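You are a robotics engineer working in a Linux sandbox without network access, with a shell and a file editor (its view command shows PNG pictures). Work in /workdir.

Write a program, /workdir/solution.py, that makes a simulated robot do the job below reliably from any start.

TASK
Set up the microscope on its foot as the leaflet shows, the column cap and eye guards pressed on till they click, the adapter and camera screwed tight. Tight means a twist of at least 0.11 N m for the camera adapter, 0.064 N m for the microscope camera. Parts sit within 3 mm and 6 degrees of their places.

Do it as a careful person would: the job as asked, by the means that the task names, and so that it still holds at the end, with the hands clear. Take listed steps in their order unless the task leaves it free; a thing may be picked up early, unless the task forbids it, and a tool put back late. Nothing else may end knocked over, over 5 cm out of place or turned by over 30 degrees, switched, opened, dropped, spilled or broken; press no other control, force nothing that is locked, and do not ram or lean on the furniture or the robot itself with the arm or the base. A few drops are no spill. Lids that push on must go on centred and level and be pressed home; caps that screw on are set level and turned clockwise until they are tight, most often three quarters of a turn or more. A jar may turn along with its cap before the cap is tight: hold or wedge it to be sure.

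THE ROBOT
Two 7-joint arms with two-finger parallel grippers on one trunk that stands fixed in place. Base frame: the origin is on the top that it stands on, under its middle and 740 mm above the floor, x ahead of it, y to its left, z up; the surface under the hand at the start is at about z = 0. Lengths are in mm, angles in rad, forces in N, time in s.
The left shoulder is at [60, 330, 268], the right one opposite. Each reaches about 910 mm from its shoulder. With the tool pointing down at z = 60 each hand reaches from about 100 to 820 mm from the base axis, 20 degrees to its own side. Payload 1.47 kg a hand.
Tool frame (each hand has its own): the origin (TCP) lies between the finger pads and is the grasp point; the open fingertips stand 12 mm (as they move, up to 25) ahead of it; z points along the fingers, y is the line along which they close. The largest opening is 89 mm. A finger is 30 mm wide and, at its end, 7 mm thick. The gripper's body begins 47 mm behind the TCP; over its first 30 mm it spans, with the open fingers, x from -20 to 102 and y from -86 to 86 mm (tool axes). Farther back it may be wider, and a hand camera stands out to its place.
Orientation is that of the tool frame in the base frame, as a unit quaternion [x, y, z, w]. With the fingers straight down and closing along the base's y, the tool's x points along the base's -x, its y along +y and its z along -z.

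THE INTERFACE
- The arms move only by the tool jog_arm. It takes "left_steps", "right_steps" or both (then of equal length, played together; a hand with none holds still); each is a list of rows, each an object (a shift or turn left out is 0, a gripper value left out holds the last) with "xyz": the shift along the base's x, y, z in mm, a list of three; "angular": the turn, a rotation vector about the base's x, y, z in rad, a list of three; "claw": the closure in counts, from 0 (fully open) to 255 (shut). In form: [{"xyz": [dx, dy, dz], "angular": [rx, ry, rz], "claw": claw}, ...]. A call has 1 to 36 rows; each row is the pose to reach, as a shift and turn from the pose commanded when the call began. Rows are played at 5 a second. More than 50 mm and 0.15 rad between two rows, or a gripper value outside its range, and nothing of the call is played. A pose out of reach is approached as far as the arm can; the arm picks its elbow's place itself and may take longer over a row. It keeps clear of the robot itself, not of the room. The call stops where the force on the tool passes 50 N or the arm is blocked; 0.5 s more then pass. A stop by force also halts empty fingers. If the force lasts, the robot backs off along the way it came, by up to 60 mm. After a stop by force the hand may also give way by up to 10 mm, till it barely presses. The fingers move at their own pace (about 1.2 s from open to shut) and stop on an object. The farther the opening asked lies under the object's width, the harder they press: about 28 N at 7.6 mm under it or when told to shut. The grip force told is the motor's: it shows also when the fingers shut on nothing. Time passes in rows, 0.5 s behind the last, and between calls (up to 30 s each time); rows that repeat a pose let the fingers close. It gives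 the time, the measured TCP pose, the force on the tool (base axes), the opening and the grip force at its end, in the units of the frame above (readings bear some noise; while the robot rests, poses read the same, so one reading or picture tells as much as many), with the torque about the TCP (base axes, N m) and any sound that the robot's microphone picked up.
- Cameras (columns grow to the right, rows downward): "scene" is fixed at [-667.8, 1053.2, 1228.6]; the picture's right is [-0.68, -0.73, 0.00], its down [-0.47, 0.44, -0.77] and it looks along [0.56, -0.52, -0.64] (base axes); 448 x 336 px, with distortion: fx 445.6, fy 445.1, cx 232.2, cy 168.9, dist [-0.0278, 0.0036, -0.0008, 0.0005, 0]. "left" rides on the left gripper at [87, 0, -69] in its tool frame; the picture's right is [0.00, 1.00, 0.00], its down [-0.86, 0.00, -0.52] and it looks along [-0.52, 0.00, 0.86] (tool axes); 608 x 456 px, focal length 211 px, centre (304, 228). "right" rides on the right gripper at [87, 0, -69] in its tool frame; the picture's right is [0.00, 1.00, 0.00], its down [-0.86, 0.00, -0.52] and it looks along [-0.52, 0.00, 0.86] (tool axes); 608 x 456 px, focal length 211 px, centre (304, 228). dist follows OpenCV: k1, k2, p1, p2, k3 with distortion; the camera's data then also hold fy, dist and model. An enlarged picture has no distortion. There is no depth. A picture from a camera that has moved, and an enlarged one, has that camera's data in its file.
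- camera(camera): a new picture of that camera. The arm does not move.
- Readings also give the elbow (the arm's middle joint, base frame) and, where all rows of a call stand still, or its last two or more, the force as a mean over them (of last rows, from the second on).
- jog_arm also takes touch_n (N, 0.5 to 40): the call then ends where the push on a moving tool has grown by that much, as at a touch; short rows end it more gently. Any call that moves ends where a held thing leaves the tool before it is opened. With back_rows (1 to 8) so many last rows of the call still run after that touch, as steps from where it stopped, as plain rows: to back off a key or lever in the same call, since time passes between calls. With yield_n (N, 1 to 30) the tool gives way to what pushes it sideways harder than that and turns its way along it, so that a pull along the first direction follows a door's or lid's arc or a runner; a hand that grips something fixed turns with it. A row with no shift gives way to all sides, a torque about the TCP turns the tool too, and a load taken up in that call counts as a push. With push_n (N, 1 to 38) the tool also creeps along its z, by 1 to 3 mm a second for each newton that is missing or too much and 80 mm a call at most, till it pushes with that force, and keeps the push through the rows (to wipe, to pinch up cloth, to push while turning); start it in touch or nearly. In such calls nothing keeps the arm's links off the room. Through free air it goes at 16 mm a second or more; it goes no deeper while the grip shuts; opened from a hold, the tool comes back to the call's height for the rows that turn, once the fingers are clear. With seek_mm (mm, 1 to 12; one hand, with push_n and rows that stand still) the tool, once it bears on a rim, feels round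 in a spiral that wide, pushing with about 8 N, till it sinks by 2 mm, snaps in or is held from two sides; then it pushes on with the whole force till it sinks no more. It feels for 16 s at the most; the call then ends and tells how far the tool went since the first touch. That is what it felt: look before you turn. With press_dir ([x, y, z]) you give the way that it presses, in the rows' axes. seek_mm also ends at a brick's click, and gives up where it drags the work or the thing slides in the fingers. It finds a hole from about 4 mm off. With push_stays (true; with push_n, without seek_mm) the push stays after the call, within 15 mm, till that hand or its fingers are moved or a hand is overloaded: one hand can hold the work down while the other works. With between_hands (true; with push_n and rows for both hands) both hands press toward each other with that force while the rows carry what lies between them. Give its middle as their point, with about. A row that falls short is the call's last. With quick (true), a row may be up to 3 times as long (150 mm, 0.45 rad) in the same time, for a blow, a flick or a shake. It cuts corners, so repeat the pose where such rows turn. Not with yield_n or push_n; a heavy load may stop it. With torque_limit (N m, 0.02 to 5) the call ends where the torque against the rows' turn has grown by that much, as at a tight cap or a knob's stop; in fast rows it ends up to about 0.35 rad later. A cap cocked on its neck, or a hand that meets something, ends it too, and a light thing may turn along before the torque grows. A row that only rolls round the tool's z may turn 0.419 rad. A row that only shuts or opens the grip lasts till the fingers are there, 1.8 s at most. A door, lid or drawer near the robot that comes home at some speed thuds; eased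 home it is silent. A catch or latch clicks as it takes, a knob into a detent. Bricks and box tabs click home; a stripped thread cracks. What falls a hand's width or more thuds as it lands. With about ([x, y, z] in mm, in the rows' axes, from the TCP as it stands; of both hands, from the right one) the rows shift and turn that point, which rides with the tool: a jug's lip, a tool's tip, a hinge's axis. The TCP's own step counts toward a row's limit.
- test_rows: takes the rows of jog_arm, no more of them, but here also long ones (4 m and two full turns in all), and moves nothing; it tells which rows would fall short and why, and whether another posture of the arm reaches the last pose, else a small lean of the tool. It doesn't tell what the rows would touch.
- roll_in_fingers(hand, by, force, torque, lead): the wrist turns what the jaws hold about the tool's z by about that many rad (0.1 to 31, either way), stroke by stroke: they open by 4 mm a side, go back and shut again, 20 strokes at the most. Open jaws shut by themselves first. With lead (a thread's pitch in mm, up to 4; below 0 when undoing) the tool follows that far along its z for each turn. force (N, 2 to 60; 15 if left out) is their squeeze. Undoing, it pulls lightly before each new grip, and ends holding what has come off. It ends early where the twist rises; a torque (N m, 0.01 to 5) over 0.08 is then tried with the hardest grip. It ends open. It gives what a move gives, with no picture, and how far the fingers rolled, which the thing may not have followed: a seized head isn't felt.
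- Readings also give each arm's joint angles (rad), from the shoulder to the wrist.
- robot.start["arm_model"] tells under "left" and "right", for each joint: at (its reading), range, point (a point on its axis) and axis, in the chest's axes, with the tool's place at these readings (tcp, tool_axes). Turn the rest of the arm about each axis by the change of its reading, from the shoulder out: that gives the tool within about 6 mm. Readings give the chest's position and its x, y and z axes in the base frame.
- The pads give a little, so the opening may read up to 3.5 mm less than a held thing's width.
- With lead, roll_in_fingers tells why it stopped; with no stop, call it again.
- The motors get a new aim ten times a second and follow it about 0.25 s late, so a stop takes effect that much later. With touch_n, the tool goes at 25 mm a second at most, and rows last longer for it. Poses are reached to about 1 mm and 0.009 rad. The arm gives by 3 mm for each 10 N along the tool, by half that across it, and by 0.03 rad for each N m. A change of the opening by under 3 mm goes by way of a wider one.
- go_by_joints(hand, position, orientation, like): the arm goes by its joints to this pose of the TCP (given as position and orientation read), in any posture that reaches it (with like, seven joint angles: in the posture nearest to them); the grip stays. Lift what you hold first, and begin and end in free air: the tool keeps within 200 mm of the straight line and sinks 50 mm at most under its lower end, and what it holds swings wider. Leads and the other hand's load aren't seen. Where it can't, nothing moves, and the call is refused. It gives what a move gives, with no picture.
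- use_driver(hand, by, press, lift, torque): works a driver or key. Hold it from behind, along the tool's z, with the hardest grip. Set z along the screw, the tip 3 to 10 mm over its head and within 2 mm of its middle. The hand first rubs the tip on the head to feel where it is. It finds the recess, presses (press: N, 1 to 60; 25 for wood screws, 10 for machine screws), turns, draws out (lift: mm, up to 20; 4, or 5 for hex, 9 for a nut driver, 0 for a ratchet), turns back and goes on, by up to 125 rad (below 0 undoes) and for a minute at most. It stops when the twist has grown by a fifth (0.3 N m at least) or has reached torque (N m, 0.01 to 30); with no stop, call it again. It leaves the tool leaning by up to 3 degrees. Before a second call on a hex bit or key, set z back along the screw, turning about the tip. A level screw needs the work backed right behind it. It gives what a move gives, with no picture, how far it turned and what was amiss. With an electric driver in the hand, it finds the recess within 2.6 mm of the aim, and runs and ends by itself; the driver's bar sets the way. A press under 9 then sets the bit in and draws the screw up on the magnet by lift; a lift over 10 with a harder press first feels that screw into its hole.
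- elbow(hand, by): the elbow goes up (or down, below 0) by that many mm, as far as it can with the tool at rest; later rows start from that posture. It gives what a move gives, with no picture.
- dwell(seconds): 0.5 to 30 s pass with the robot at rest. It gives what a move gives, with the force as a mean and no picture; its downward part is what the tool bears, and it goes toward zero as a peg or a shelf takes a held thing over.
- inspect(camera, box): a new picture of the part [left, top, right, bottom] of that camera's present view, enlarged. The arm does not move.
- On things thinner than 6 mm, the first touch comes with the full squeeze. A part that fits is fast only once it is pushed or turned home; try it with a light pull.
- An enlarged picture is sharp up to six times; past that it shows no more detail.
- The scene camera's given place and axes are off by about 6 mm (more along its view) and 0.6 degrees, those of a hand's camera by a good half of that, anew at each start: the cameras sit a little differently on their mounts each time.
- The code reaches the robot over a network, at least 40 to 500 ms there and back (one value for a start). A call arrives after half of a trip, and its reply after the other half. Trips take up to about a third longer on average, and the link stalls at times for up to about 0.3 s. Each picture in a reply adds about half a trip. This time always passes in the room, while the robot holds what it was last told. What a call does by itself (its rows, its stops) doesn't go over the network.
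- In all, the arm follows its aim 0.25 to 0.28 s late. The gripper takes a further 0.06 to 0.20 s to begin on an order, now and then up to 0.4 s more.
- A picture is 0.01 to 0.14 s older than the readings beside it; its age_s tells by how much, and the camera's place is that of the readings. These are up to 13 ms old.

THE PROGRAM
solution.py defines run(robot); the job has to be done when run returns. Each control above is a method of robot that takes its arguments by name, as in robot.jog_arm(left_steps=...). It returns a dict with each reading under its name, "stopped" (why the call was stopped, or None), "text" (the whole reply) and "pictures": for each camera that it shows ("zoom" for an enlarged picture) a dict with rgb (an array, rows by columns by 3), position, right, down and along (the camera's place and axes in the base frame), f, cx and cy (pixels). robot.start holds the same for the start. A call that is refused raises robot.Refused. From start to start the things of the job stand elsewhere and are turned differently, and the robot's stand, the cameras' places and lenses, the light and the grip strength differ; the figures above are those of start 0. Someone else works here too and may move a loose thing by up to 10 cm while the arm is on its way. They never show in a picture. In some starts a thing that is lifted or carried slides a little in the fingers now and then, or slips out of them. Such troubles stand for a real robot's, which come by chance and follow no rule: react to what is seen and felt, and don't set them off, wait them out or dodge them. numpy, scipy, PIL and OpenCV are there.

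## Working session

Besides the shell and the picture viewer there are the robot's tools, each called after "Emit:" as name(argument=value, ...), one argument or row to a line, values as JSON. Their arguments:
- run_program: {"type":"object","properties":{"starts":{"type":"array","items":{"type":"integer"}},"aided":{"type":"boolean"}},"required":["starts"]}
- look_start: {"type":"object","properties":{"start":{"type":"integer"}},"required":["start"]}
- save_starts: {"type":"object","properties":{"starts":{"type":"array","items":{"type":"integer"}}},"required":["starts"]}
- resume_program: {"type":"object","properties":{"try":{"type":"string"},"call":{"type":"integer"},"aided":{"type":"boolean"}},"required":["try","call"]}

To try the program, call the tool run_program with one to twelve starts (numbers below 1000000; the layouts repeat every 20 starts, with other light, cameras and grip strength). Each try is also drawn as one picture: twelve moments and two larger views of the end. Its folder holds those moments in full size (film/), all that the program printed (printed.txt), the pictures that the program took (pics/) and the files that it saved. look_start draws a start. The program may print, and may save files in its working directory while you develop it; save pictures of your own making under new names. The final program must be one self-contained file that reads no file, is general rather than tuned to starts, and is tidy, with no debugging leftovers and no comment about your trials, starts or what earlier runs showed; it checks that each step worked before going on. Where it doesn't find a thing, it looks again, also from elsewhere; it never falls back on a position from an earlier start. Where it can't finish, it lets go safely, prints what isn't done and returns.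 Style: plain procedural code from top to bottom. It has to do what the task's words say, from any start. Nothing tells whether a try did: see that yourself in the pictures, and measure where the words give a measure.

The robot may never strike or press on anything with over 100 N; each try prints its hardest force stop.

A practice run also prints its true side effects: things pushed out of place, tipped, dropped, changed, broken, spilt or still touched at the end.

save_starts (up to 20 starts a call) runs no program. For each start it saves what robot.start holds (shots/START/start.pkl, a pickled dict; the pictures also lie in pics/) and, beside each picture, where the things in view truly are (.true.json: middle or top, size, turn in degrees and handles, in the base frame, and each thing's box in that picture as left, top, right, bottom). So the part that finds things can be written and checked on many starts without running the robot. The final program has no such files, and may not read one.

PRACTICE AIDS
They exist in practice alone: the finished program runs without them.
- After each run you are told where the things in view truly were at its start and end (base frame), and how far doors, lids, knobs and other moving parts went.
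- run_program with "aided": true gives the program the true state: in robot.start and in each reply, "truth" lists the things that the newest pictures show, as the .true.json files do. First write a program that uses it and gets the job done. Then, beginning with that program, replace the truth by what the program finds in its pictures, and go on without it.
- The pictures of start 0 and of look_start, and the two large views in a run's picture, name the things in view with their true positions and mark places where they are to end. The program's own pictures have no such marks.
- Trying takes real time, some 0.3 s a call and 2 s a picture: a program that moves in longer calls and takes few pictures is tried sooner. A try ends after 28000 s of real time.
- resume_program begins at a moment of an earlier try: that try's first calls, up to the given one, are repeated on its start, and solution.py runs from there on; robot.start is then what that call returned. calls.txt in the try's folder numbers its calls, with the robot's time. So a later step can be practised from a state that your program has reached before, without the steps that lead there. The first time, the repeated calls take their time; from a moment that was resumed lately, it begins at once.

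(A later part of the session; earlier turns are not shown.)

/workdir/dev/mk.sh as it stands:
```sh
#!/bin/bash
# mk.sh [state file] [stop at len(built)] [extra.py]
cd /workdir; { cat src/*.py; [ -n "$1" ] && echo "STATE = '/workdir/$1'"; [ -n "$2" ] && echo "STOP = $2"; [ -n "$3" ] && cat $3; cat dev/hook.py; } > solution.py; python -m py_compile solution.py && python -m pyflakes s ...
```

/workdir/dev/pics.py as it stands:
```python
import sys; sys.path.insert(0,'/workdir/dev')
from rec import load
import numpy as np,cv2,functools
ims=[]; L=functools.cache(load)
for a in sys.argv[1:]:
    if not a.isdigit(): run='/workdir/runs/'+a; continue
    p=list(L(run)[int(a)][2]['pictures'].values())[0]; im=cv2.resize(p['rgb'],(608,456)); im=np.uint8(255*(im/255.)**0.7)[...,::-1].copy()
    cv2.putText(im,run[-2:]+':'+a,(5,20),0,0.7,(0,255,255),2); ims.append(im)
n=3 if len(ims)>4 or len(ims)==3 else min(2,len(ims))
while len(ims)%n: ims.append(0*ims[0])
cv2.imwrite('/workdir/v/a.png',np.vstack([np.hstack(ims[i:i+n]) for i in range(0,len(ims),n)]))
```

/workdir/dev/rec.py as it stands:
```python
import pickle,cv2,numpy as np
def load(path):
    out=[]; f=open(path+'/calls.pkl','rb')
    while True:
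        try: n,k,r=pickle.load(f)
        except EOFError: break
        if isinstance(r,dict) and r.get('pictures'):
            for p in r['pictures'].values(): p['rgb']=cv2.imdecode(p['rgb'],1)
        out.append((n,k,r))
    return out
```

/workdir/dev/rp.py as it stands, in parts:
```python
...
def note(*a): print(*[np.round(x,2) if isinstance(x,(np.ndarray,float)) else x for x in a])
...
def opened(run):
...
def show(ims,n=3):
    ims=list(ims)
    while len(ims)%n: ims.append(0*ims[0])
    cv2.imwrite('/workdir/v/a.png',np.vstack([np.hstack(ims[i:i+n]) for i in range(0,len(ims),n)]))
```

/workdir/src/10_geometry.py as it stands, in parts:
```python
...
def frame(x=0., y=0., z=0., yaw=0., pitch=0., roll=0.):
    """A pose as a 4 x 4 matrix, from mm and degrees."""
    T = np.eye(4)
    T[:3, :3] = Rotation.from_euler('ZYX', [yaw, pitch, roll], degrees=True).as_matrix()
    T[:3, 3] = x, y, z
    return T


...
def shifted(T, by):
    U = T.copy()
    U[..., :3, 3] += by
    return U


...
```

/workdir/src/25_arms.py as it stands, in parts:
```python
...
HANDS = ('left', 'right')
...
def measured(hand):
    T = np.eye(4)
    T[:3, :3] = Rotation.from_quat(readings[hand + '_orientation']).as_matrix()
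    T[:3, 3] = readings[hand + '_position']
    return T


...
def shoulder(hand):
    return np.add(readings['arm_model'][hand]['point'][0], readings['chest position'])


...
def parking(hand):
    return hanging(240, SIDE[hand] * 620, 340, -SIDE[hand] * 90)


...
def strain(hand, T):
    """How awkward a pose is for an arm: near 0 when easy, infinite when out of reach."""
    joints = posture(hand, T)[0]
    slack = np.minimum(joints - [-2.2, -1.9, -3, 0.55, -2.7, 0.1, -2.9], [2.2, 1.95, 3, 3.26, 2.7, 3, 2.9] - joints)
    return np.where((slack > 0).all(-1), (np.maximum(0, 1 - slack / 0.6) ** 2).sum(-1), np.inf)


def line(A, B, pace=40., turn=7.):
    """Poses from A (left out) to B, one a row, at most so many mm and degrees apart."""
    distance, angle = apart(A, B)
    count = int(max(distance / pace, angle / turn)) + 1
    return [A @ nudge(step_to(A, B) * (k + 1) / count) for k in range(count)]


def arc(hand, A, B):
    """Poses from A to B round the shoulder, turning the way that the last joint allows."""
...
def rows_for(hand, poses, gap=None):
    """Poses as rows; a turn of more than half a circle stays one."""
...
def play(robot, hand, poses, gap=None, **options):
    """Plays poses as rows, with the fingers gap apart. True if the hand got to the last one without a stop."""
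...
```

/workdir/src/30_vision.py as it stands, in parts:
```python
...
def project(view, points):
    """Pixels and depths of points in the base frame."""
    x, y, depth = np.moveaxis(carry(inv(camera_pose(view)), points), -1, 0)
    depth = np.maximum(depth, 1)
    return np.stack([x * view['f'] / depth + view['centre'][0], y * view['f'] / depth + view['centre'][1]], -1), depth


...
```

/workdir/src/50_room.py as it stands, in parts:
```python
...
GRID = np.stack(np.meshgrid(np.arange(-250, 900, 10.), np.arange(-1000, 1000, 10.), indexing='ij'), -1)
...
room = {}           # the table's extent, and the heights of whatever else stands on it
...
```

```bash
cd /workdir/dev; cat > calls.py <<'E'
from rp import *
import sys
C,L,view=opened(sys.argv[1]); a,b=int(sys.argv[2]),int(sys.argv[3])
for i in range(a,b+1):
    n,k,r=C[i]
    if not isinstance(r,dict): print(i,n,r); continue
    h=k.get('hand') or k.get('camera') or ('left' if 'left_steps' in k else 'right')
    t=' | '.join(l for l in r['text'].split('\n') if not l.startswith(('left_','right_','chest','left joints','right joints','time','head pan')))
    if n=='inspect': print(i,n,h); continue
    last=k.get(h+'_steps',[{}])[-1]
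    print(i,n,h,{a:(len(b) if a.endswith('steps') else b) for a,b in k.items() if a not in('hand','like','orientation','press_dir')}, np.round(last.get('xyz',[]),0), r.get(h+'_position'), r.get(h+'_ft_force'), np.round(r.get(h+'_joint angles',[]),2).tolist(), r.get(h+'_finger_gap'), t[:int(sys.argv[4]) if len(sys.argv)>4 else 160])
E
python calls.py 026_start108 532 563; python pics.py 026_start108 552 564 579
```

```text
532 inspect right
533 test_rows right {'right_steps': 24} [ 154.  315. -297.] None None [] None every row is in reach
534 test_rows right {'right_steps': 18} [-118.  -38. -297.] None None [] None right hand would fall short: row 18 (row 18: the arm would meet the robot's body; short by 70.0 mm and 0.0 rad; another posture of the arm reaches the last pose
535 jog_arm right {'right_steps': 19} [ -18. -392.   12.] [240.5, -619.5, 341.2] [-0.8, 0.0, 0.5] [-0.09, -0.64, -0.65, 2.14, -0.37, 1.53, 0.94] 88.8 
536 test_rows right {'right_steps': 20} [-101.  353. -311.] None None [] None every row is in reach
537 jog_arm right {'right_steps': 20} [  6. 303.   0.] [245.9, -316.9, 339.9] [-0.5, 0.0, 0.1] [0.5, -0.75, -0.31, 2.28, -0.08, 1.9, 0.31] 46.0 
538 jog_arm right {'right_steps': 17} [-107.   51. -234.] [139.7, -265.1, 104.5] [-0.2, -0.8, -0.7] [0.84, -0.7, -0.09, 2.99, -0.08, 1.37, 0.0] 46.0 
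539 inspect right
540 jog_arm right {'right_steps': 17, 'touch_n': 6} [ -0.  -1. -74.] [138.6, -266.5, 80.0] [-0.4, 0.5, -0.7] [0.83, -0.62, -0.09, 3.04, -0.09, 1.25, -0.01] 46.0 right hand out of reach, approached as far as the arm can: row 8 (row 8: the arm would meet the robot's body; short by 6.0 mm and 0.0 rad)
541 jog_arm right {'right_steps': 1} [0. 0. 0.] [138.6, -266.5, 80.0] [0.0, 0.8, 0.8] [0.83, -0.62, -0.09, 3.04, -0.09, 1.25, -0.01] 56.0 
542 jog_arm right {'right_steps': 3} [ 1.  1. 26.] [140.7, -264.6, 104.9] [-0.5, -0.8, 0.2] [0.85, -0.7, -0.11, 2.99, -0.09, 1.37, -0.0] 56.0 
543 test_rows right {'right_steps': 15} [271. 351. -74.] None None [] None every row is in reach
544 test_rows right {'right_steps': 27} [  1.  -2. -74.] None None [] None right hand would fall short: row 20, 21, 22, 23, 24, 25, 26, 27 (row 20: the arm would meet the robot's body; short by 18.0 mm and 0.0 rad; no clear posture rea
545 jog_arm right {'right_steps': 20} [ 148. -131.  235.] [289.1, -396.0, 339.5] [-0.4, -0.1, -0.2] [0.32, -0.7, -0.43, 2.23, -0.16, 1.77, 0.53] 88.9 
546 jog_arm right {'right_steps': 12} [ -49. -224.    0.] [238.7, -619.0, 339.4] [0.0, -0.4, 1.0] [-0.09, -0.65, -0.66, 2.15, -0.38, 1.53, 0.95] 88.9 
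547 test_rows right {'right_steps': 21} [ -97.  352. -309.] None None [] None right hand would fall short: row 18, 19, 20, 21 (row 18: the arm would meet the robot's body; short by 53.0 mm and 0.0 rad; no clear posture reaches the last po
548 test_rows right {'right_steps': 25} [ 173.  706. -309.] None None [] None every row is in reach
549 test_rows right {'right_steps': 20} [ -99.  353. -309.] None None [] None every row is in reach
550 jog_arm right {'right_steps': 20} [  8. 303.   0.] [246.7, -315.9, 340.7] [-0.6, 0.4, -0.6] [0.51, -0.75, -0.31, 2.28, -0.09, 1.9, 0.33] 46.7 
551 jog_arm right {'right_steps': 17} [-107.   50. -235.] [139.5, -267.0, 107.4] [0.0, 0.8, 0.2] [0.84, -0.71, -0.09, 2.99, -0.09, 1.38, -0.01] 46.7 
552 inspect right
553 jog_arm right {'right_steps': 17, 'touch_n': 6} [ -1.   0. -77.] [138.9, -266.1, 29.2] [-0.7, 0.3, -0.7] [0.83, -0.36, -0.1, 3.08, -0.09, 0.95, -0.0] 46.7 
554 jog_arm right {'right_steps': 1} [-0. -0.  1.] [138.6, -266.9, 30.0] [-0.6, -0.7, -0.6] [0.83, -0.37, -0.1, 3.08, -0.1, 0.96, -0.0] 46.7 
555 jog_arm right {'right_steps': 1} [0. 0. 0.] [138.6, -266.9, 30.1] [-0.3, -0.2, 0.5] [0.83, -0.37, -0.1, 3.08, -0.1, 0.96, -0.0] 31.5 
556 jog_arm right {'right_steps': 4} [ 0.  0. 30.] [138.4, -266.5, 42.1] [0.3, 0.4, -1.0] [0.83, -0.43, -0.09, 3.07, -0.09, 1.03, -0.0] 31.5 right hand out of reach, approached as far as the arm can: row 2 (row 2: the arm would meet the robot's body; short by 5.0 mm and 0.0 rad)
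557 jog_arm right {'right_steps': 20} [274. 353. 233.] [138.4, -266.4, 41.9] [-0.5, 0.3, -0.5] [0.83, -0.43, -0.09, 3.07, -0.09, 1.03, -0.0] 31.5 right hand out of reach, approached as far as the arm can: row 1 (row 1: the arm would meet the robot's body; short by 38.0 mm and 0.0 rad)
558 jog_arm right {'right_steps': 9} [  0.   0. 358.] [138.4, -266.4, 41.9] [0.4, -0.1, -1.1] [0.83, -0.43, -0.09, 3.07, -0.09, 1.03, -0.0] 31.5 right hand out of reach, approached as far as the arm can: row 1 (row 1: the arm would meet the robot's body; short by 39.0 mm and 0.0 rad)
559 go_by_joints right {'position': [240.0, -620.0, 400.0]} [] [239.6, -619.6, 400.5] [0.2, 1.1, -0.5] [-0.99, -0.43, -0.02, 1.96, -0.01, 1.61, 0.57] 31.5 the right wrist leant on something, up to 29 N | heard: thud, thud, thud, thud
560 jog_arm right {'right_steps': 20} [269. 282.   0.] [509.2, -338.5, 401.8] [0.1, 0.2, -0.2] [-0.32, 0.2, 0.44, 1.28, -0.17, 1.95, -0.3] 31.5 heard: thud, thud, thud
561 jog_arm right {'right_steps': 20} [ -97.  425. -113.] [412.8, 86.9, 287.0] [0.5, -0.1, 0.0] [0.52, 0.57, 0.83, 1.28, -0.78, 1.82, -0.82] 31.5 
562 jog_arm right {'right_steps': 6} [  -1.   -0. -222.] [410.6, 87.0, 64.4] [-0.4, -0.4, -1.1] [0.5, 0.8, 0.73, 1.59, -0.92, 1.42, -0.56] 31.5 
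563 jog_arm right {'right_steps': 1} [0. 0. 0.] [410.6, 87.2, 64.8] [0.4, 0.0, -0.3] [0.5, 0.8, 0.73, 1.59, -0.92, 1.42, -0.56] 31.5 
```

View /workdir/runs/026_start108/film.png

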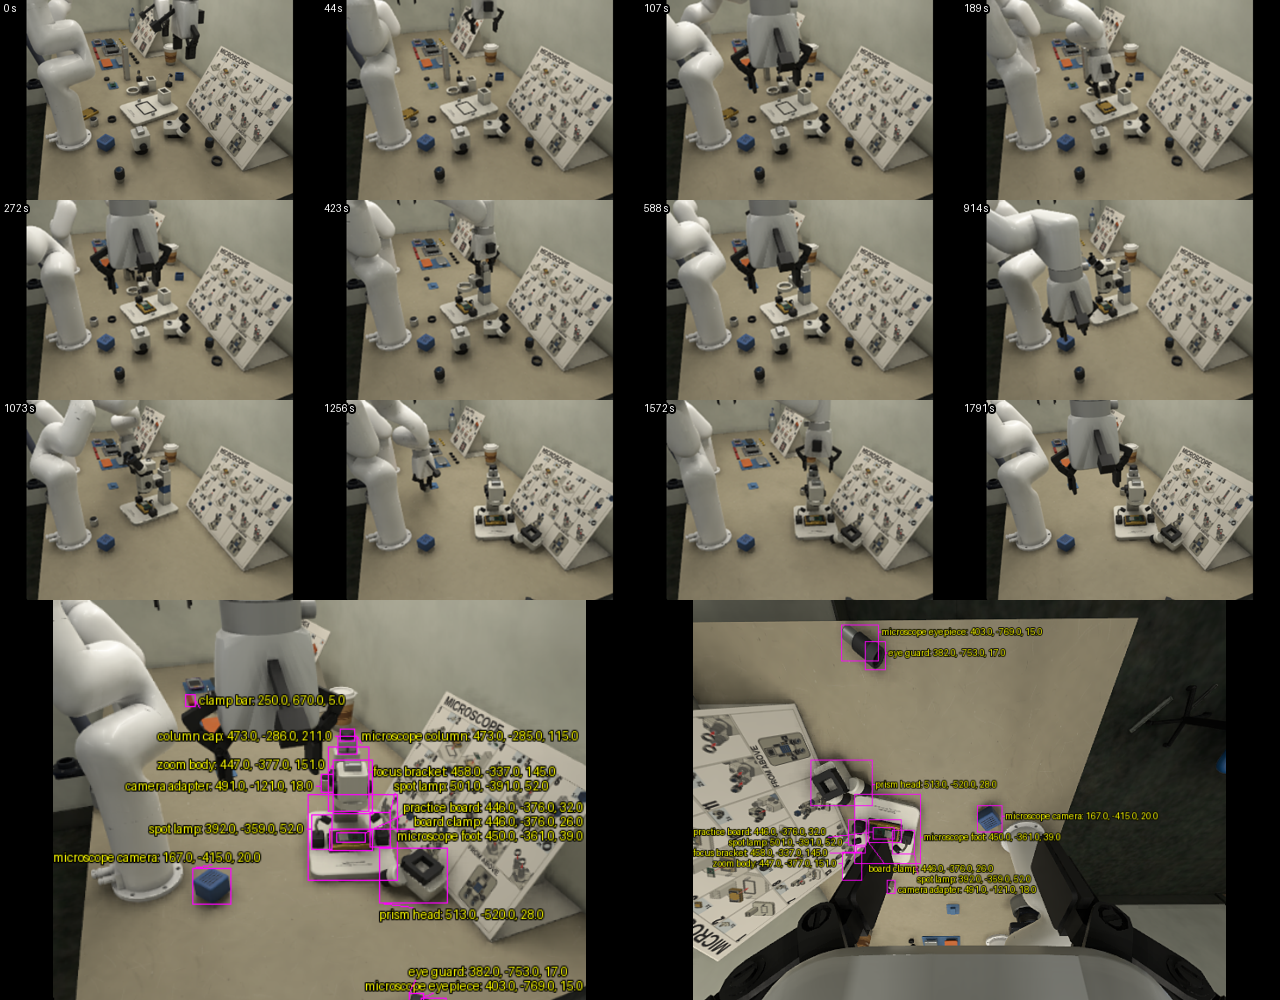

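```bash
cd /workdir; python dev/lg.py 026_start106 'STEP 5 ' 0 30 230; echo; python dev/lg.py 026_start100 'STEP 7 ' 0 60 200; echo; python dev/lg.py 026_start108 'STEP 8 ' 0 30 200
```

```text
144 STEP 5 column 03:32:13 cpu 82 rss 282
144 PLAN column 0.1 left [0,0,170][0,0,180] None False
150 seen column [259,734,0][118,0,0.0] 0.22 (0.33 2.65)
152 recognise column (([263,774,194][142,0,180] 1.12
153 recognise column (([249,635,21][-90,56,-90] 1.11
159 confirm [258,609,18][0.7,-89,-90] 0.19 0.89
163 confirm [350,605,21][0,56,-90] 0.35 0.78
169 recognise column (([260,778,17][-174,-89,-94] 1.12
170 recognise column (([351,633,21][0.2,56,-90] 1.03
176 confirm [260,783,18][-167,-89,-102] 0.15 0.7
180 confirm [351,623,21][0.1,56,-90] 0.27 0.7
185 recognise column (([323,715,194][-94,0,180] 1.09
190 confirm [351,602,12][-179,18,90] 0.25 0.76
195 recognise column (([278,686,0.0][20,0,0] 1.12
196 recognise column (([496,651,21][-0.2,56,-90] 1.19
197 recognise column (([496,504,21][0,56,-90] 1.06
202 confirm [512,726,13][180,0,90] 0.43 0.88
206 confirm [266,649,26][6.5,-69,-96] 0.23 0.67
212 recognise column (([251,596,21][0.2,56,-90] 1.14
217 confirm [259,614,18][0.2,-89,-90] 0.24 0.74
222 recognise column (([562,695,18][166,-89,-83] 1.39
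229 confirm [524,641,18][-9.2,-89,-81] 0.49 1.01
236 recognise column (([498,483,21][0,56,-90] 1.12
242 confirm [507,477,18][-6.2,-89,-83] 0.45 0.91
256 recognise column (([512,679,17][167,-89,-77] 1.02
264 confirm [512,680,17][159,-89,-69] 0.38 0.83
280 recognise column (([46,217,0.0][47,0,0] 1.41
284 UNREACHABLE left [28,207,215][30,0,180] left hand would fall short: row 28,29 (row 28: the arm would meet the robot's body; short by 53.0 mm and 0.0 rad; no clear posture reaches the last pose from here; it does with the tool 
291 UNREACHABLE left [28,207,215][30,0,180] left hand would fall short: row 17 (row 17: joint 1,2 at its end (1 is at the shoulder); short by 8.0 mm and 0.0 rad; no clear posture reaches the last pose from here; it does with the t
298 confirm [46,217,0.0][43,0,0] 0.59 1.25
111 lines

161 STEP 7 bracket 03:31:27 cpu 81 rss 279
161 PLAN bracket 0.12 left [0,0,70][180,0,180] None False
165 seen bracket [522,242,0.0][99,0,0] 0.69 (0.4 0.24)
169 MISSED bracket None [0.15,-0.11,-0.64] 0.0
171 PLAN bracket 0.82 left [0,0,70][0,0,180] None False
176 seen bracket [521,240,0.0][102,0,0] 0.03 (1.73 2.82)
179 recognise bracket (([452,182,38][-0.4,-0.1,-90] 1.01))
180 recognise bracket (([552,153,0.0][106,0,0] 1.16
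185 confirm [554,146,0.0][106,0,0] 0.75 1.49
185 PLAN bracket 0.12 left [0,0,70][0,0,180] None False
190 seen bracket [554,147,0.0][106,0,0] 0.72 (0.21 0.21)
193 gripped [0.51,-0.65,0.44] 40.1 27.1 [0.9,-0.8,-0.8]
195 travel left [449,151,297][-89,0.1,-179] False stopped in row 7 (left hand): the held thing left the tool
195 LOST [557,146,237][105,0.7,-1.2] 0.0 stopped in row 7 (left hand): the held thing left the tool
199 recognise bracket (([525,143,0.0][107,0,0] 1.4
206 confirm [525,143,0][107,0,0] 0.73 1.53
206 PLAN bracket 1.76 left [-4.7,0,73][0,-15,180] None False
211 seen bracket [525,143,0][107,0,0] 0.71 (0.29 0.16)
213 gripped [-0.67,0.04,0.38] 40.3 27.4 [0.5,-0.6,0.1]
215 travel left [449,155,300][-89,-14,179] False stopped in row 8 (left hand): the held thing left the tool
215 LOST [527,143,259][107,0.1,-0.2] 0.2 heard: thud | stopped in row 8 (left hand): the held thing left the tool
228 recognise bracket (([422,179,38][22,-0.1,-90] 1.08
235 confirm [422,178,38][22,-0.1,-90] 0.2 0.73
247 recognise bracket (([451,62,56][20,-90,-109] 1.14
248 recognise bracket (([553,-20,37][-29,90,-31] 1.17
254 confirm [551,-21,37][16,90,14] 0.26 0.8
258 confirm [444,68,68][94,-69,174] 0.13 0.61
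264 recognise bracket (([575,149,66][128,0,155] 1.14
271 confirm [575,149,66][127,0,155] 0.18 0.77
277 recognise bracket (([292,61,38][-16,-0.1,-90] 1.06
284 confirm [305,117,85][0.4,0,155] 0.15 0.75
290 recognise bracket (([307,103,69][-11,63,179] 1.13
296 confirm [298,187,85][-174,0,155] 0.21 0.98
302 recognise bracket (([563,-338,51][-105,63,179] 1.02
312 confirm [553,-216,51][-176,63,179] 0.18 0.73
318 recognise bracket (([571,-266,28][4.4,-73,-89] 1.0
325 confirm [598,-117,28][54,-73,-90] 0.04 0.67
362 recognise bracket (([591,-312,66][-10,0,155] 1.06
364 recognise bracket (([585,-188,66][-13,0,155] 1.05
369 confirm [622,-233,37][111,-90,-127] 0.24 0.81
373 confirm [585,-188,66][-13,0,155] 0.31 0.89
403 recognise bracket (([625,547,51][-151,63,179] 1.18
411 confirm [657,545,66][-163,0,155] 0.07 0.56
430 recognise bracket (([74,-276,37][37,-90,-111] 1.12
439 confirm [-56,-270,20][-135,-0.1,-90] 0.04 0.51
454 recognise bracket (([315,152,38][10,-0.1,-90] 1.05
460 confirm [313,122,85][6.9,0,155] 0.18 0.77
465 recognise bracket (([570,120,66][19,0,155] 1.06
466 recognise bracket (([608,-12,28][57,-73,-90] 1.1
472 confirm [608,-12,28][57,-73,-90] 0.25 0.86
476 confirm [563,126,28][120,73,-90] 0.16 0.71
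481 recognise bracket (([608,18,37][97,-90,-137] 1.08
488 confirm [599,22,37][-26,-90,-7.9] 0.27 0.72
495 recognise bracket (([290,62,38][-19,-0.1,-90] 1.04
501 confirm [311,114,85][8.7,0,155] 0.17 0.8
508 recognise bracket (([299,107,70][-14,63,179] 1.06
514 confirm [298,187,85][-173,0,155] 0.24 0.96
520 recognise bracket (([456,62,56][84,-90,-173] 1.08
521 recognise bracket (([551,-20,37][1.6,90,-1.3] 1.2
527 confirm [546,-20,37][-49,90,-53] 0.28 0.81
73 lines

203 STEP 8 cap 03:34:11 cpu 107 rss 281
203 PLAN cap 2.01 left [0,0,25][-90,0,180] (cap [570,-30,0.0][-60,0,0.0]) False
210 seen cap [473,429,0][23,0,0.0] 0.28 (0.56 5.62)
212 recognise cap (([476,488,0.1][-0.3,0,0.0] 1.23
213 recognise cap (([475,374,0.0][0.3,0,0] 1.41
214 recognise cap (([482,424,14][-134,-78,90] 1.15
219 confirm [475,374,0.1][0.8,0,0.0] 0.42 1.26
223 confirm [476,488,0.1][8.2,0,0] 0.37 1.17
229 recognise cap (([486,312,14][-106,-78,90] 1.29
230 recognise cap (([474,373,0.0][-10,0,0] 1.29
231 recognise cap (([477,488,0.0][-3.0,0,0.0] 1.25
236 confirm [476,373,0.0][-0.8,0,0] 0.43 1.26
240 confirm [476,315,0.0][1.6,0,0.0] 0.4 1.26
245 recognise cap (([479,319,14][-97,-78,90] 1.47
246 recognise cap (([477,377,14][-79,-78,90] 1.34
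247 recognise cap (([475,432,0][7.0,0,0] 1.27
252 confirm [476,315,0.0][8.1,0,0.0] 0.45 1.24
256 confirm [476,373,0.0][7.8,0,0] 0.46 1.21
256 PLAN cap 2.02 left [0,0,25][-90,0,180] (cap [570,-30,0.0][-60,0,0.0]) False
260 seen cap [475,373,0.0][82,0,0] 0.26 (0.82 0.36)
262 recognise cap (([473,319,14][77,-78,90] 1.36
263 recognise cap (([475,373,0.1][-9.4,0,0] 1.32
264 recognise cap (([486,483,14][-82,-78,90] 1.24
269 confirm [476,316,0.1][-6.3,0,0.0] 0.33 1.15
273 confirm [475,373,0.1][-3.4,0,0] 0.44 1.22
280 recognise cap (([478,419,14][-164,-78,90] 1.25
281 recognise cap (([469,480,14][154,-78,90] 1.24
282 recognise cap (([476,367,14][-105,-78,90] 1.17
288 confirm [473,431,0.0][-4.7,0,0] 0.34 1.11
292 confirm [473,489,0.0][-1.8,0,0.0] 0.34 1.1
60 lines
```

```bash
cd /workdir; python dev/lg.py 026_start106 'STEP 5 ' 0 130 230 | tail -n +31 | grep -v "recognise\|confirm" | head -40; ls runs | grep -E "start(6|26|46|66|86)$"; grep -h "foot" runs/019_start46/log.txt | head -2 | cut -c1-1200; python dev/lg.py 019_start46 'STEP 5 ' 0 30 230; grep -h "foot" runs/026_start106/log.txt | head -1 | cut -c1-1200
```

```text
298 PLAN column 1.53 left [0,0,170][0,0,180] None False
302 UNREACHABLE left [46,217,170][-136,0,-180] left hand would fall short: row 21,22,23,24 (row 21: the arm would meet the robot's body; short by 34.0 mm and 0.035 rad; no clear posture reaches the last pose from here; it does wit
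308 UNREACHABLE left [46,217,170][-136,0,-180] left hand would fall short: row 19,20,21 (row 19: the arm would meet the robot's body; short by 19.0 mm and 0.0 rad; no clear posture reaches the last pose from here; it does with the
308 PLAN column 2.65 left [0,-1.7,172][-90,15,180] None False
312 UNREACHABLE left [47,216,172][-46,15,-180] left hand would fall short: row 15,16,17 (row 15: the arm would meet the robot's body; short by 4.0 mm and 0.0 rad; another posture of the arm reaches the last pose)
312 PLAN column 3.62 left [0,-1.7,172][90,-15,-180] None False
316 UNREACHABLE left [47,216,172][133,-15,180] left hand would fall short: row 23,24,25,26,27,28,29 (row 23: joint 1,7 at its end (1 is at the shoulder); short by 8.0 mm and 0.087 rad; another posture of the arm reaches the last p
316 PLAN column 5.03 left [0,0,170][0,0,180] None False
320 UNREACHABLE left [46,217,170][43,0,180] left hand would fall short: row 15,16,17 (row 15: the arm would meet the robot's body; short by 19.0 mm and 0.0 rad; no clear posture reaches the last pose from here; it does with the to
320 PLAN column 6.21 left [4.5,0,174][180,30,180] None False
324 UNREACHABLE left [49,220,174][-136,30,-180] left hand would fall short: row 21,22 (row 21: the arm would meet the robot's body; short by 81.0 mm and 0.0 rad; another posture of the arm reaches the last pose)
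324 PLAN column 7.54 left [0,2.8,174][-90,45,180] (column [330,240,0.0][0,0,0.0]) False
328 UNREACHABLE left [44,219,174][-46,45,-180] left hand would fall short: row 19,20 (row 19: the arm would meet the robot's body; short by 79.0 mm and 0.0 rad; another posture of the arm reaches the last pose)
328 PLAN column 8.38 left [0,0,170][0,0,180] None False
332 UNREACHABLE left [46,217,170][-136,0,-180] left hand would fall short: row 19,20,21 (row 19: the arm would meet the robot's body; short by 19.0 mm and 0.0 rad; no clear posture reaches the last pose from here; it does with the
332 PLAN column 9.35 left [0,-1.7,172][-90,15,180] None False
336 UNREACHABLE left [47,216,172][-46,15,-180] left hand would fall short: row 15,16,17 (row 15: the arm would meet the robot's body; short by 4.0 mm and 0.0 rad; another posture of the arm reaches the last pose)
336 PLAN column 10.32 left [0,-1.7,172][90,-15,-180] None False
340 UNREACHABLE left [47,216,172][133,-15,180] left hand would fall short: row 23,24,25,26,27,28,29 (row 23: joint 1,7 at its end (1 is at the shoulder); short by 8.0 mm and 0.087 rad; another posture of the arm reaches the last p
340 PLAN column 11.24 left [0,-2.8,174][-90,-45,-180] (column [460,280,0.0][0,0,0.0]) False
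344 UNREACHABLE left [44,219,174][133,-45,180] left hand would fall short: row 18,19,20,21,22 (row 18: joint 1,7 at its end (1 is at the shoulder); short by 7.0 mm and 0.087 rad; another posture of the arm reaches the last pose)
344 PLAN column 12.26 left [4.5,0,174][0,-30,180] None False
348 UNREACHABLE left [49,220,174][43,-30,180] left hand would fall short: row 14,15,16 (row 14: the arm would meet the robot's body; short by 4.0 mm and 0.0 rad; no clear posture reaches the last pose from here; it does with the t
348 PLAN column 13.13 left [0,0,170][0,0,180] None False
352 UNREACHABLE left [46,217,170][43,0,180] left hand would fall short: row 15,16,17 (row 15: the arm would meet the robot's body; short by 19.0 mm and 0.0 rad; no clear posture reaches the last pose from here; it does with the to
352 PLAN column 14.31 left [4.5,0,174][180,30,180] None False
356 UNREACHABLE left [49,220,174][-136,30,-180] left hand would fall short: row 21,22 (row 21: the arm would meet the robot's body; short by 81.0 mm and 0.0 rad; another posture of the arm reaches the last pose)
356 PLAN column 15.64 left [0,2.8,174][-90,45,180] (column [330,240,0.0][0,0,0.0]) False
360 UNREACHABLE left [44,219,174][-46,45,-180] left hand would fall short: row 19,20 (row 19: the arm would meet the robot's body; short by 79.0 mm and 0.0 rad; another posture of the arm reaches the last pose)
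360 PLAN column 16.48 left [0,0,170][0,0,180] None False
364 UNREACHABLE left [46,217,170][-136,0,-180] left hand would fall short: row 19,20,21 (row 19: the arm would meet the robot's body; short by 19.0 mm and 0.0 rad; no clear posture reaches the last pose from here; it does with the
364 PLAN column 17.45 left [0,-1.7,172][-90,15,180] None False
368 UNREACHABLE left [47,216,172][-46,15,-180] left hand would fall short: row 15,16,17 (row 15: the arm would meet the robot's body; short by 4.0 mm and 0.0 rad; another posture of the arm reaches the last pose)
368 PLAN column 18 None None None False
370 UNREACHABLE left [28,207,215][30,0,180] left hand would fall short: row 17 (row 17: joint 1,2 at its end (1 is at the shoulder); short by 7.0 mm and 0.0 rad; no clear posture reaches the last pose from here; it does with the t
382 UNREACHABLE left [65,204,300][120,0,180] left hand would fall short: row 19,20,21,22,23,24,25,26,27,28,29 (row 19: joint 1,7 at its end (1 is at the shoulder); short by 2.0 mm and 0.087 rad; another posture of the arm reaches 
388 UNREACHABLE left [65,204,300][120,0,180] left hand would fall short: row 22,23,24,25,26,27 (row 22: joint 1,7 at its end (1 is at the shoulder); short by 16.0 mm and 0.209 rad; another posture of the arm reaches the last pose)
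396 UNREACHABLE left [56,199,390][120,0,180] left hand would fall short: row 21,22,23,24,25,26 (row 21: joint 1,7 at its end (1 is at the shoulder); short by 5.0 mm and 0.087 rad; another posture of the arm reaches the last pose)
400 UNREACHABLE left [56,199,390][120,0,180] left hand would fall short: row 22,23,24,25,26,27 (row 22: joint 1,7 at its end (1 is at the shoulder); short by 3.0 mm and 0.035 rad; another posture of the arm reaches the last pose)
410 UNREACHABLE left [16,164,215][-120,0,-180] left hand would fall short: row 28,29 (row 28: joint 1,2 at its end (1 is at the shoulder); short by 5.0 mm and 0.0 rad; another posture of the arm reaches the last pose)
018_start46
019_start46
023_start66
50 t132 [-100.0, 685.0, -700.0, 995.0] ((foot [349.2, -97.7, -0.0][-88.8, -0.0, -0.0]) (cap [117.4, 210.9, 0.0][-3.8, -0.0, -0.0]) (camera [210.3, -429.7, -0.0][0.0, -0.0, 0.0]) (adapter [158.4, -91.5, -0.0][-0.1, 0.0, -0.0]) (eyepiece [215.8, -217.0, 0.0][-7.8, 0.0, 0.0]) (guard [233.3, -493.2, 0.0][2.5, 0.0, -0.0]) (guard [126.7, -178.0, 0.0][-7.6, 0.0, -0.0]) (zoom [339.3, -398.0, 0.0][58.9, 0.0, -0.0]) (sleeve [521.5, 115.1, 0.0][17.6, 0.0, -0.0]) (eyepiece [225.7, -342.4, 0.0][-3.0, -0.0, -0.0]) (lamp [441.7, 170.0, 0.0][-70.9, 0.0, 0.0]) (bracket [446.2, 48.1, 0.0][-88.8, 0.0, -0.0]) (lamp [391.4, 324.4, 0.0][-133.9, 0.0, -0.0]) (head [396.6, -258.2, 0.0][-93.6, 0.0, 0.0]) (clamp [327.3, 220.3, -0.0][64.7, 0.0, -0.0]) (board [222.0, 154.5, 12.0][-90.0, 0.0, -0.0])) (column)
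116 t328   measured foot [-0.4, 0.3, 0.4][-0.2, -0.2, -0.1] 0.87
187 STEP 5 column 20:37:20 cpu 134 rss 216
187 PLAN column 16 None None None
189 END real 876 cpu 135 rss 216

4 lines
55 t120 [-95.0, 690.0, -695.0, 995.0] ((foot [349.0, -97.1, 0.0][-88.8, 0.0, -0.0]) (cap [116.7, 211.4, 0.0][-8.2, -0.0, -0.0]) (camera [210.6, -429.0, -0.0][-0.1, -0.0, 0.0]) (adapter [158.1, -90.9, 0.0][1.3, -0.0, -0.0]) (sleeve [521.1, 115.8, 0.0][17.8, 0.0, -0.0]) (eyepiece [215.9, -216.2, 0.0][-6.3, 0.0, -0.0]) (guard [126.6, -177.5, 0.0][-4.2, 0.0, -0.0]) (clamp [326.9, 221.3, -0.0][64.7, 0.0, -0.0]) (lamp [391.1, 325.0, 0.0][-133.8, 0.0, -0.0]) (zoom [339.5, -397.2, 0.0][58.9, 0.0, 0.0]) (lamp [441.4, 171.0, 0.0][-71.1, 0.0, 0.0]) (eyepiece [225.8, -341.8, 0.0][1.5, -0.0, -0.0]) (bracket [446.0, 48.9, 0.0][-88.8, 0.0, -0.0]) (guard [233.6, -492.9, 0.0][1.3, 0.0, 0.0]) (head [396.6, -257.4, 0.0][-93.5, 0.0, -0.0]) (board [221.3, 155.0, 12.0][-88.8, 0.0, -0.0]) (column [259.9, 734.6, -0.0][120.7, 0.0, -0.0])) ()
```

```bash
cd /workdir/dev; python - <<'E'
from rp import *
C,L,view=opened('026_start106')
ims=[]
for i in range(0,60):
    if C[i][0]=='inspect':
        v=view(i); p,d=project(v,np.array([[46.,217,0],[46,217,190]]))
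        if 0<p[0,0]<608 and 0<p[0,1]<456 and len(ims)<6:
            im=np.uint8(v['image'][...,::-1]).copy(); cv2.circle(im,tuple(p[0].astype(int)),20,(0,0,255)); cv2.putText(im,str(i)+v['hand'],(5,20),0,0.7,(0,255,255)); ims.append(im)
show(ims)
E
```

```text
(no output)
```

View /workdir/v/a.png

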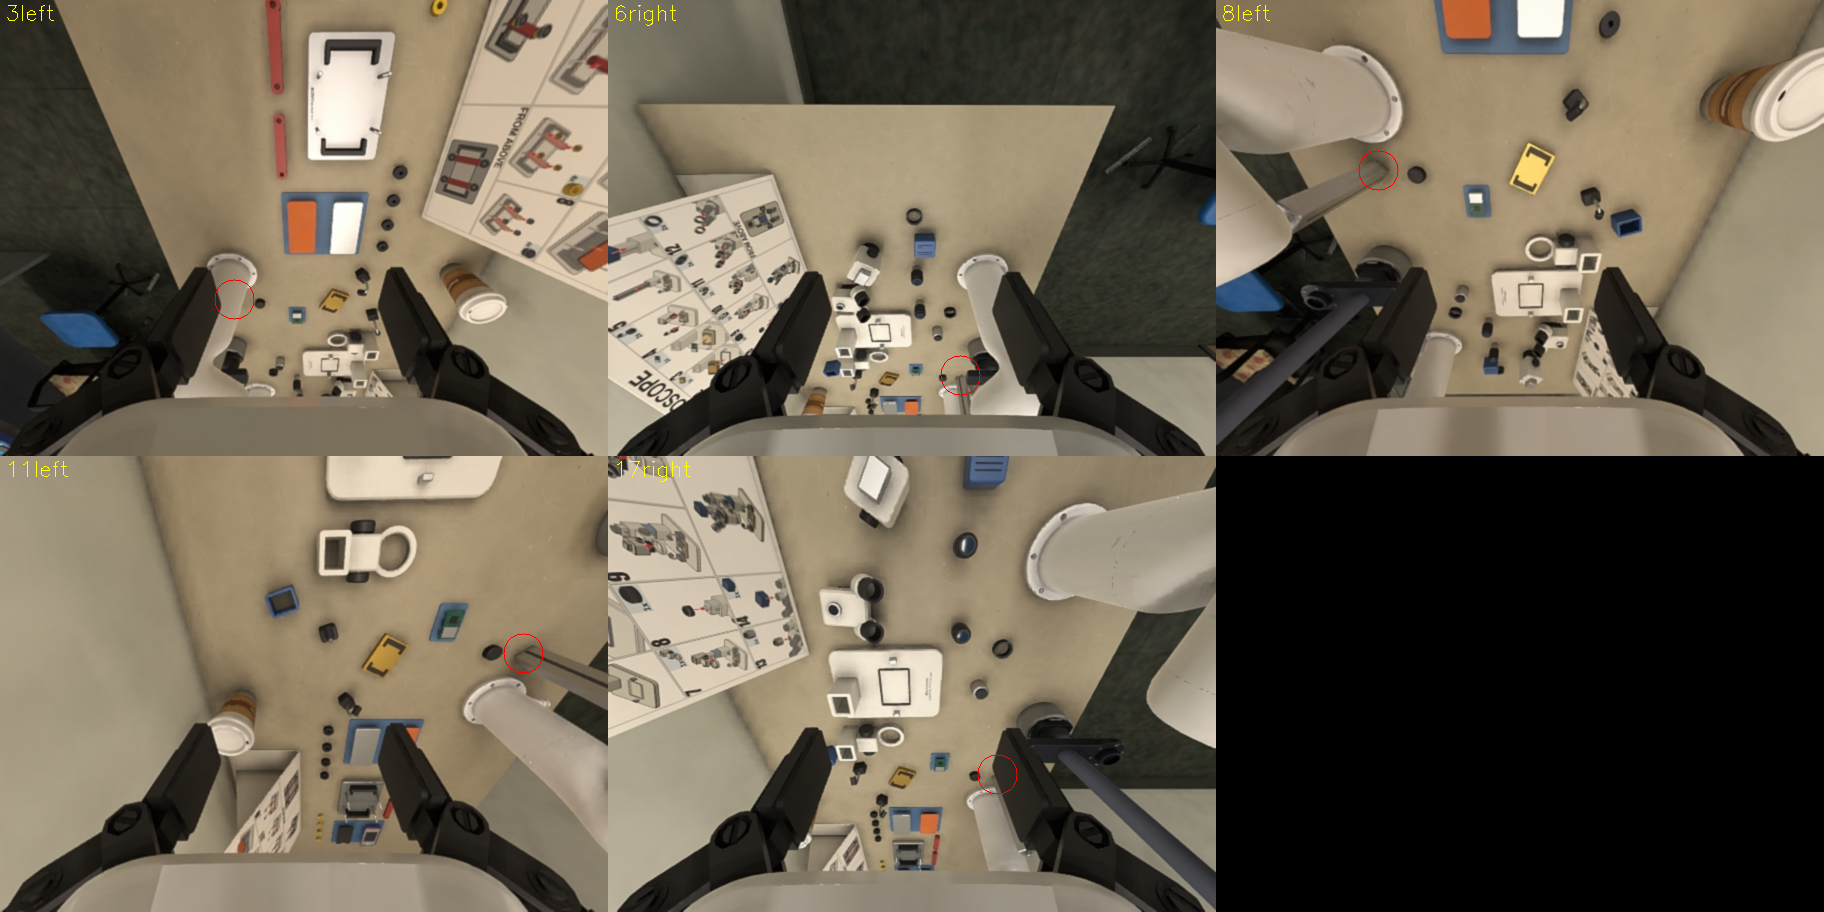

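```bash
cd /workdir; cat > dev/x_reach.py <<'E'

def assemble(robot):
    import pickle
    room['table'] = np.array([-100, 700, -700, 995]); room['clutter'] = np.zeros(GRID.shape[:2])
    for hand in HANDS:
        high = shifted(measured(hand), [0, 0, max(0, 320 - measured(hand)[2, 3])])
        play(robot, hand, line(measured(hand), high) + arc(hand, high, parking(hand)), 89)
    out = []
    for hand in HANDS:
        for z in (20, 90, 170, 260, 340):
            for tilt, az, roll in [(0, 0, r) for r in (0, 90, 180, 270)] + list(itertools.product((20, 40, 60, 80), (0, 45, -45, 90, -90), (0, 180))):
                def pose(r):
                    return frame(*(shoulder(hand)[:2] + [r, 0]), z, az, 180 + tilt) @ frame(yaw=roll)
                if not np.isfinite(strain(hand, pose(330))) or not np.isfinite(strain(hand, pose(250))): continue
                lead = arc(hand, measured(hand), pose(330))
                lead = lead[::-1][::len(lead) // 8 + 1][::-1]
                poses = lead + [pose(r) for r in range(320, 60, -10)]
                try: reply = robot._r.test_rows(**rows_for(hand, poses, 50))
                except robot.Refused as e: note('refused', e); continue
                out.append((hand, z, tilt, az, roll, len(lead), poses, reply['text']))
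    pickle.dump(out, open('reach.pkl', 'wb'))
E
dev/mk.sh "" "" dev/x_reach.py; cd dev; python - <<'E'
from rp import *
C,L,view=opened('026_start100')
ims=[]
for i in range(216,530):
    if C[i][0]=='inspect':
        v=view(i); p,d=project(v,np.array([[556.,120,41]]))
        if 100<p[0,0]<508 and 60<p[0,1]<330 and len(ims)<6 and (v['f']>400 or len(ims)<3):
            im=np.uint8(v['image'][...,::-1]).copy(); cv2.putText(im,str(i)+v['hand'],(5,20),0,0.7,(0,255,255)); ims.append(im)
show(ims)
E
```

```text
(no output)
```

View /workdir/v/a.png

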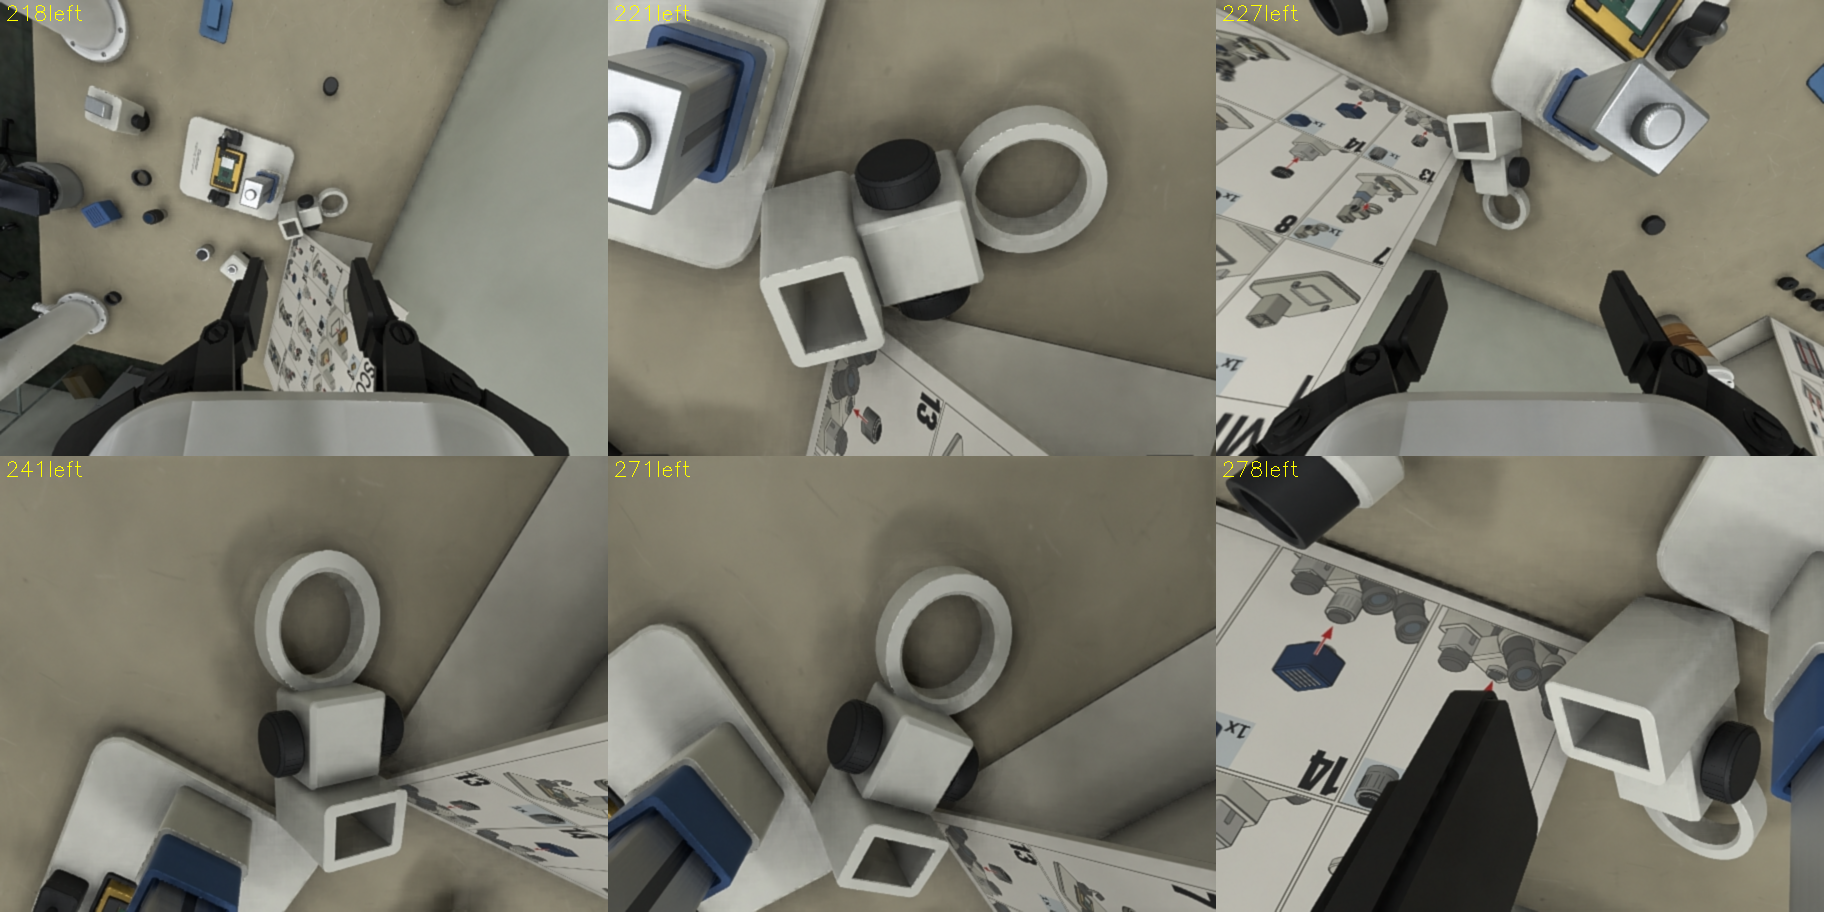

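Emit:
run_program(
  starts=[106],
)

```text
start 106: the program ran to its end; ended at 82 s after 362 calls; force stops 0; side effects: none; picture: runs/027_start106/film.png
truly, at the start (base frame, mm): microscope foot middle [349.0, -97.0, 39.0], turned -89.0 degrees; board clamp middle [327.0, 221.0, 8.0], turned -115.0 degrees; practice board middle [222.0, 155.0, 14.0], turned -90.0 degrees; spot lamp middle [443.0, 164.0, 34.0], turned -72.0 degrees; spot lamp middle [386.0, 320.0, 34.0], turned -134.0 degrees; microscope column middle [46.0, 217.0, 97.0], turned 42.0 degrees; spacer sleeve middle [521.0, 116.0, 18.0], turned 18.0 degrees; focus bracket middle [392.0, 47.0, 32.0], turned -89.0 degrees; zoom body middle [339.0, -398.0, 48.0], turned 59.0 degrees; prism head middle [392.0, -257.0, 35.0], turned -94.0 degrees; microscope eyepiece middle [216.0, -217.0, 25.0], turned 103.0 degrees; microscope eyepiece middle [226.0, -342.0, 25.0], turned 2.0 degrees; column cap middle [117.0, 211.0, 7.0], turned -68.0 degrees; eye guard middle [234.0, -493.0, 7.0], turned 169.0 degrees; eye guard middle [127.0, -178.0, 7.0], turned -164.0 degrees; camera adapter middle [159.0, -92.0, 18.0], turned 73.0 degrees
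truly, at the end (base frame, mm): microscope foot middle [349.0, -97.0, 39.0], turned -89.0 degrees; board clamp middle [327.0, 221.0, 8.0], turned -115.0 degrees; practice board middle [222.0, 155.0, 14.0], turned -90.0 degrees; spot lamp middle [443.0, 164.0, 34.0], turned -72.0 degrees; spot lamp middle [386.0, 320.0, 34.0], turned -134.0 degrees; microscope column middle [46.0, 217.0, 97.0], turned 42.0 degrees; spacer sleeve middle [521.0, 116.0, 18.0], turned 18.0 degrees; focus bracket middle [392.0, 47.0, 32.0], turned -89.0 degrees; zoom body middle [339.0, -398.0, 48.0], turned 59.0 degrees; prism head middle [392.0, -257.0, 35.0], turned -94.0 degrees; microscope eyepiece middle [216.0, -217.0, 25.0], turned 103.0 degrees; microscope eyepiece middle [226.0, -342.0, 25.0], turned 2.0 degrees; column cap middle [117.0, 211.0, 7.0], turned -68.0 degrees; eye guard middle [234.0, -493.0, 7.0], turned 169.0 degrees; eye guard middle [127.0, -178.0, 7.0], turned -164.0 degrees; camera adapter middle [159.0, -92.0, 18.0], turned 73.0 degrees
Not done: foot, clamp, board, lamp, lamp, column, sleeve, bracket, cap, zoom, head, eyepiece, eyepiece, guard, guard, adapter, camera
```

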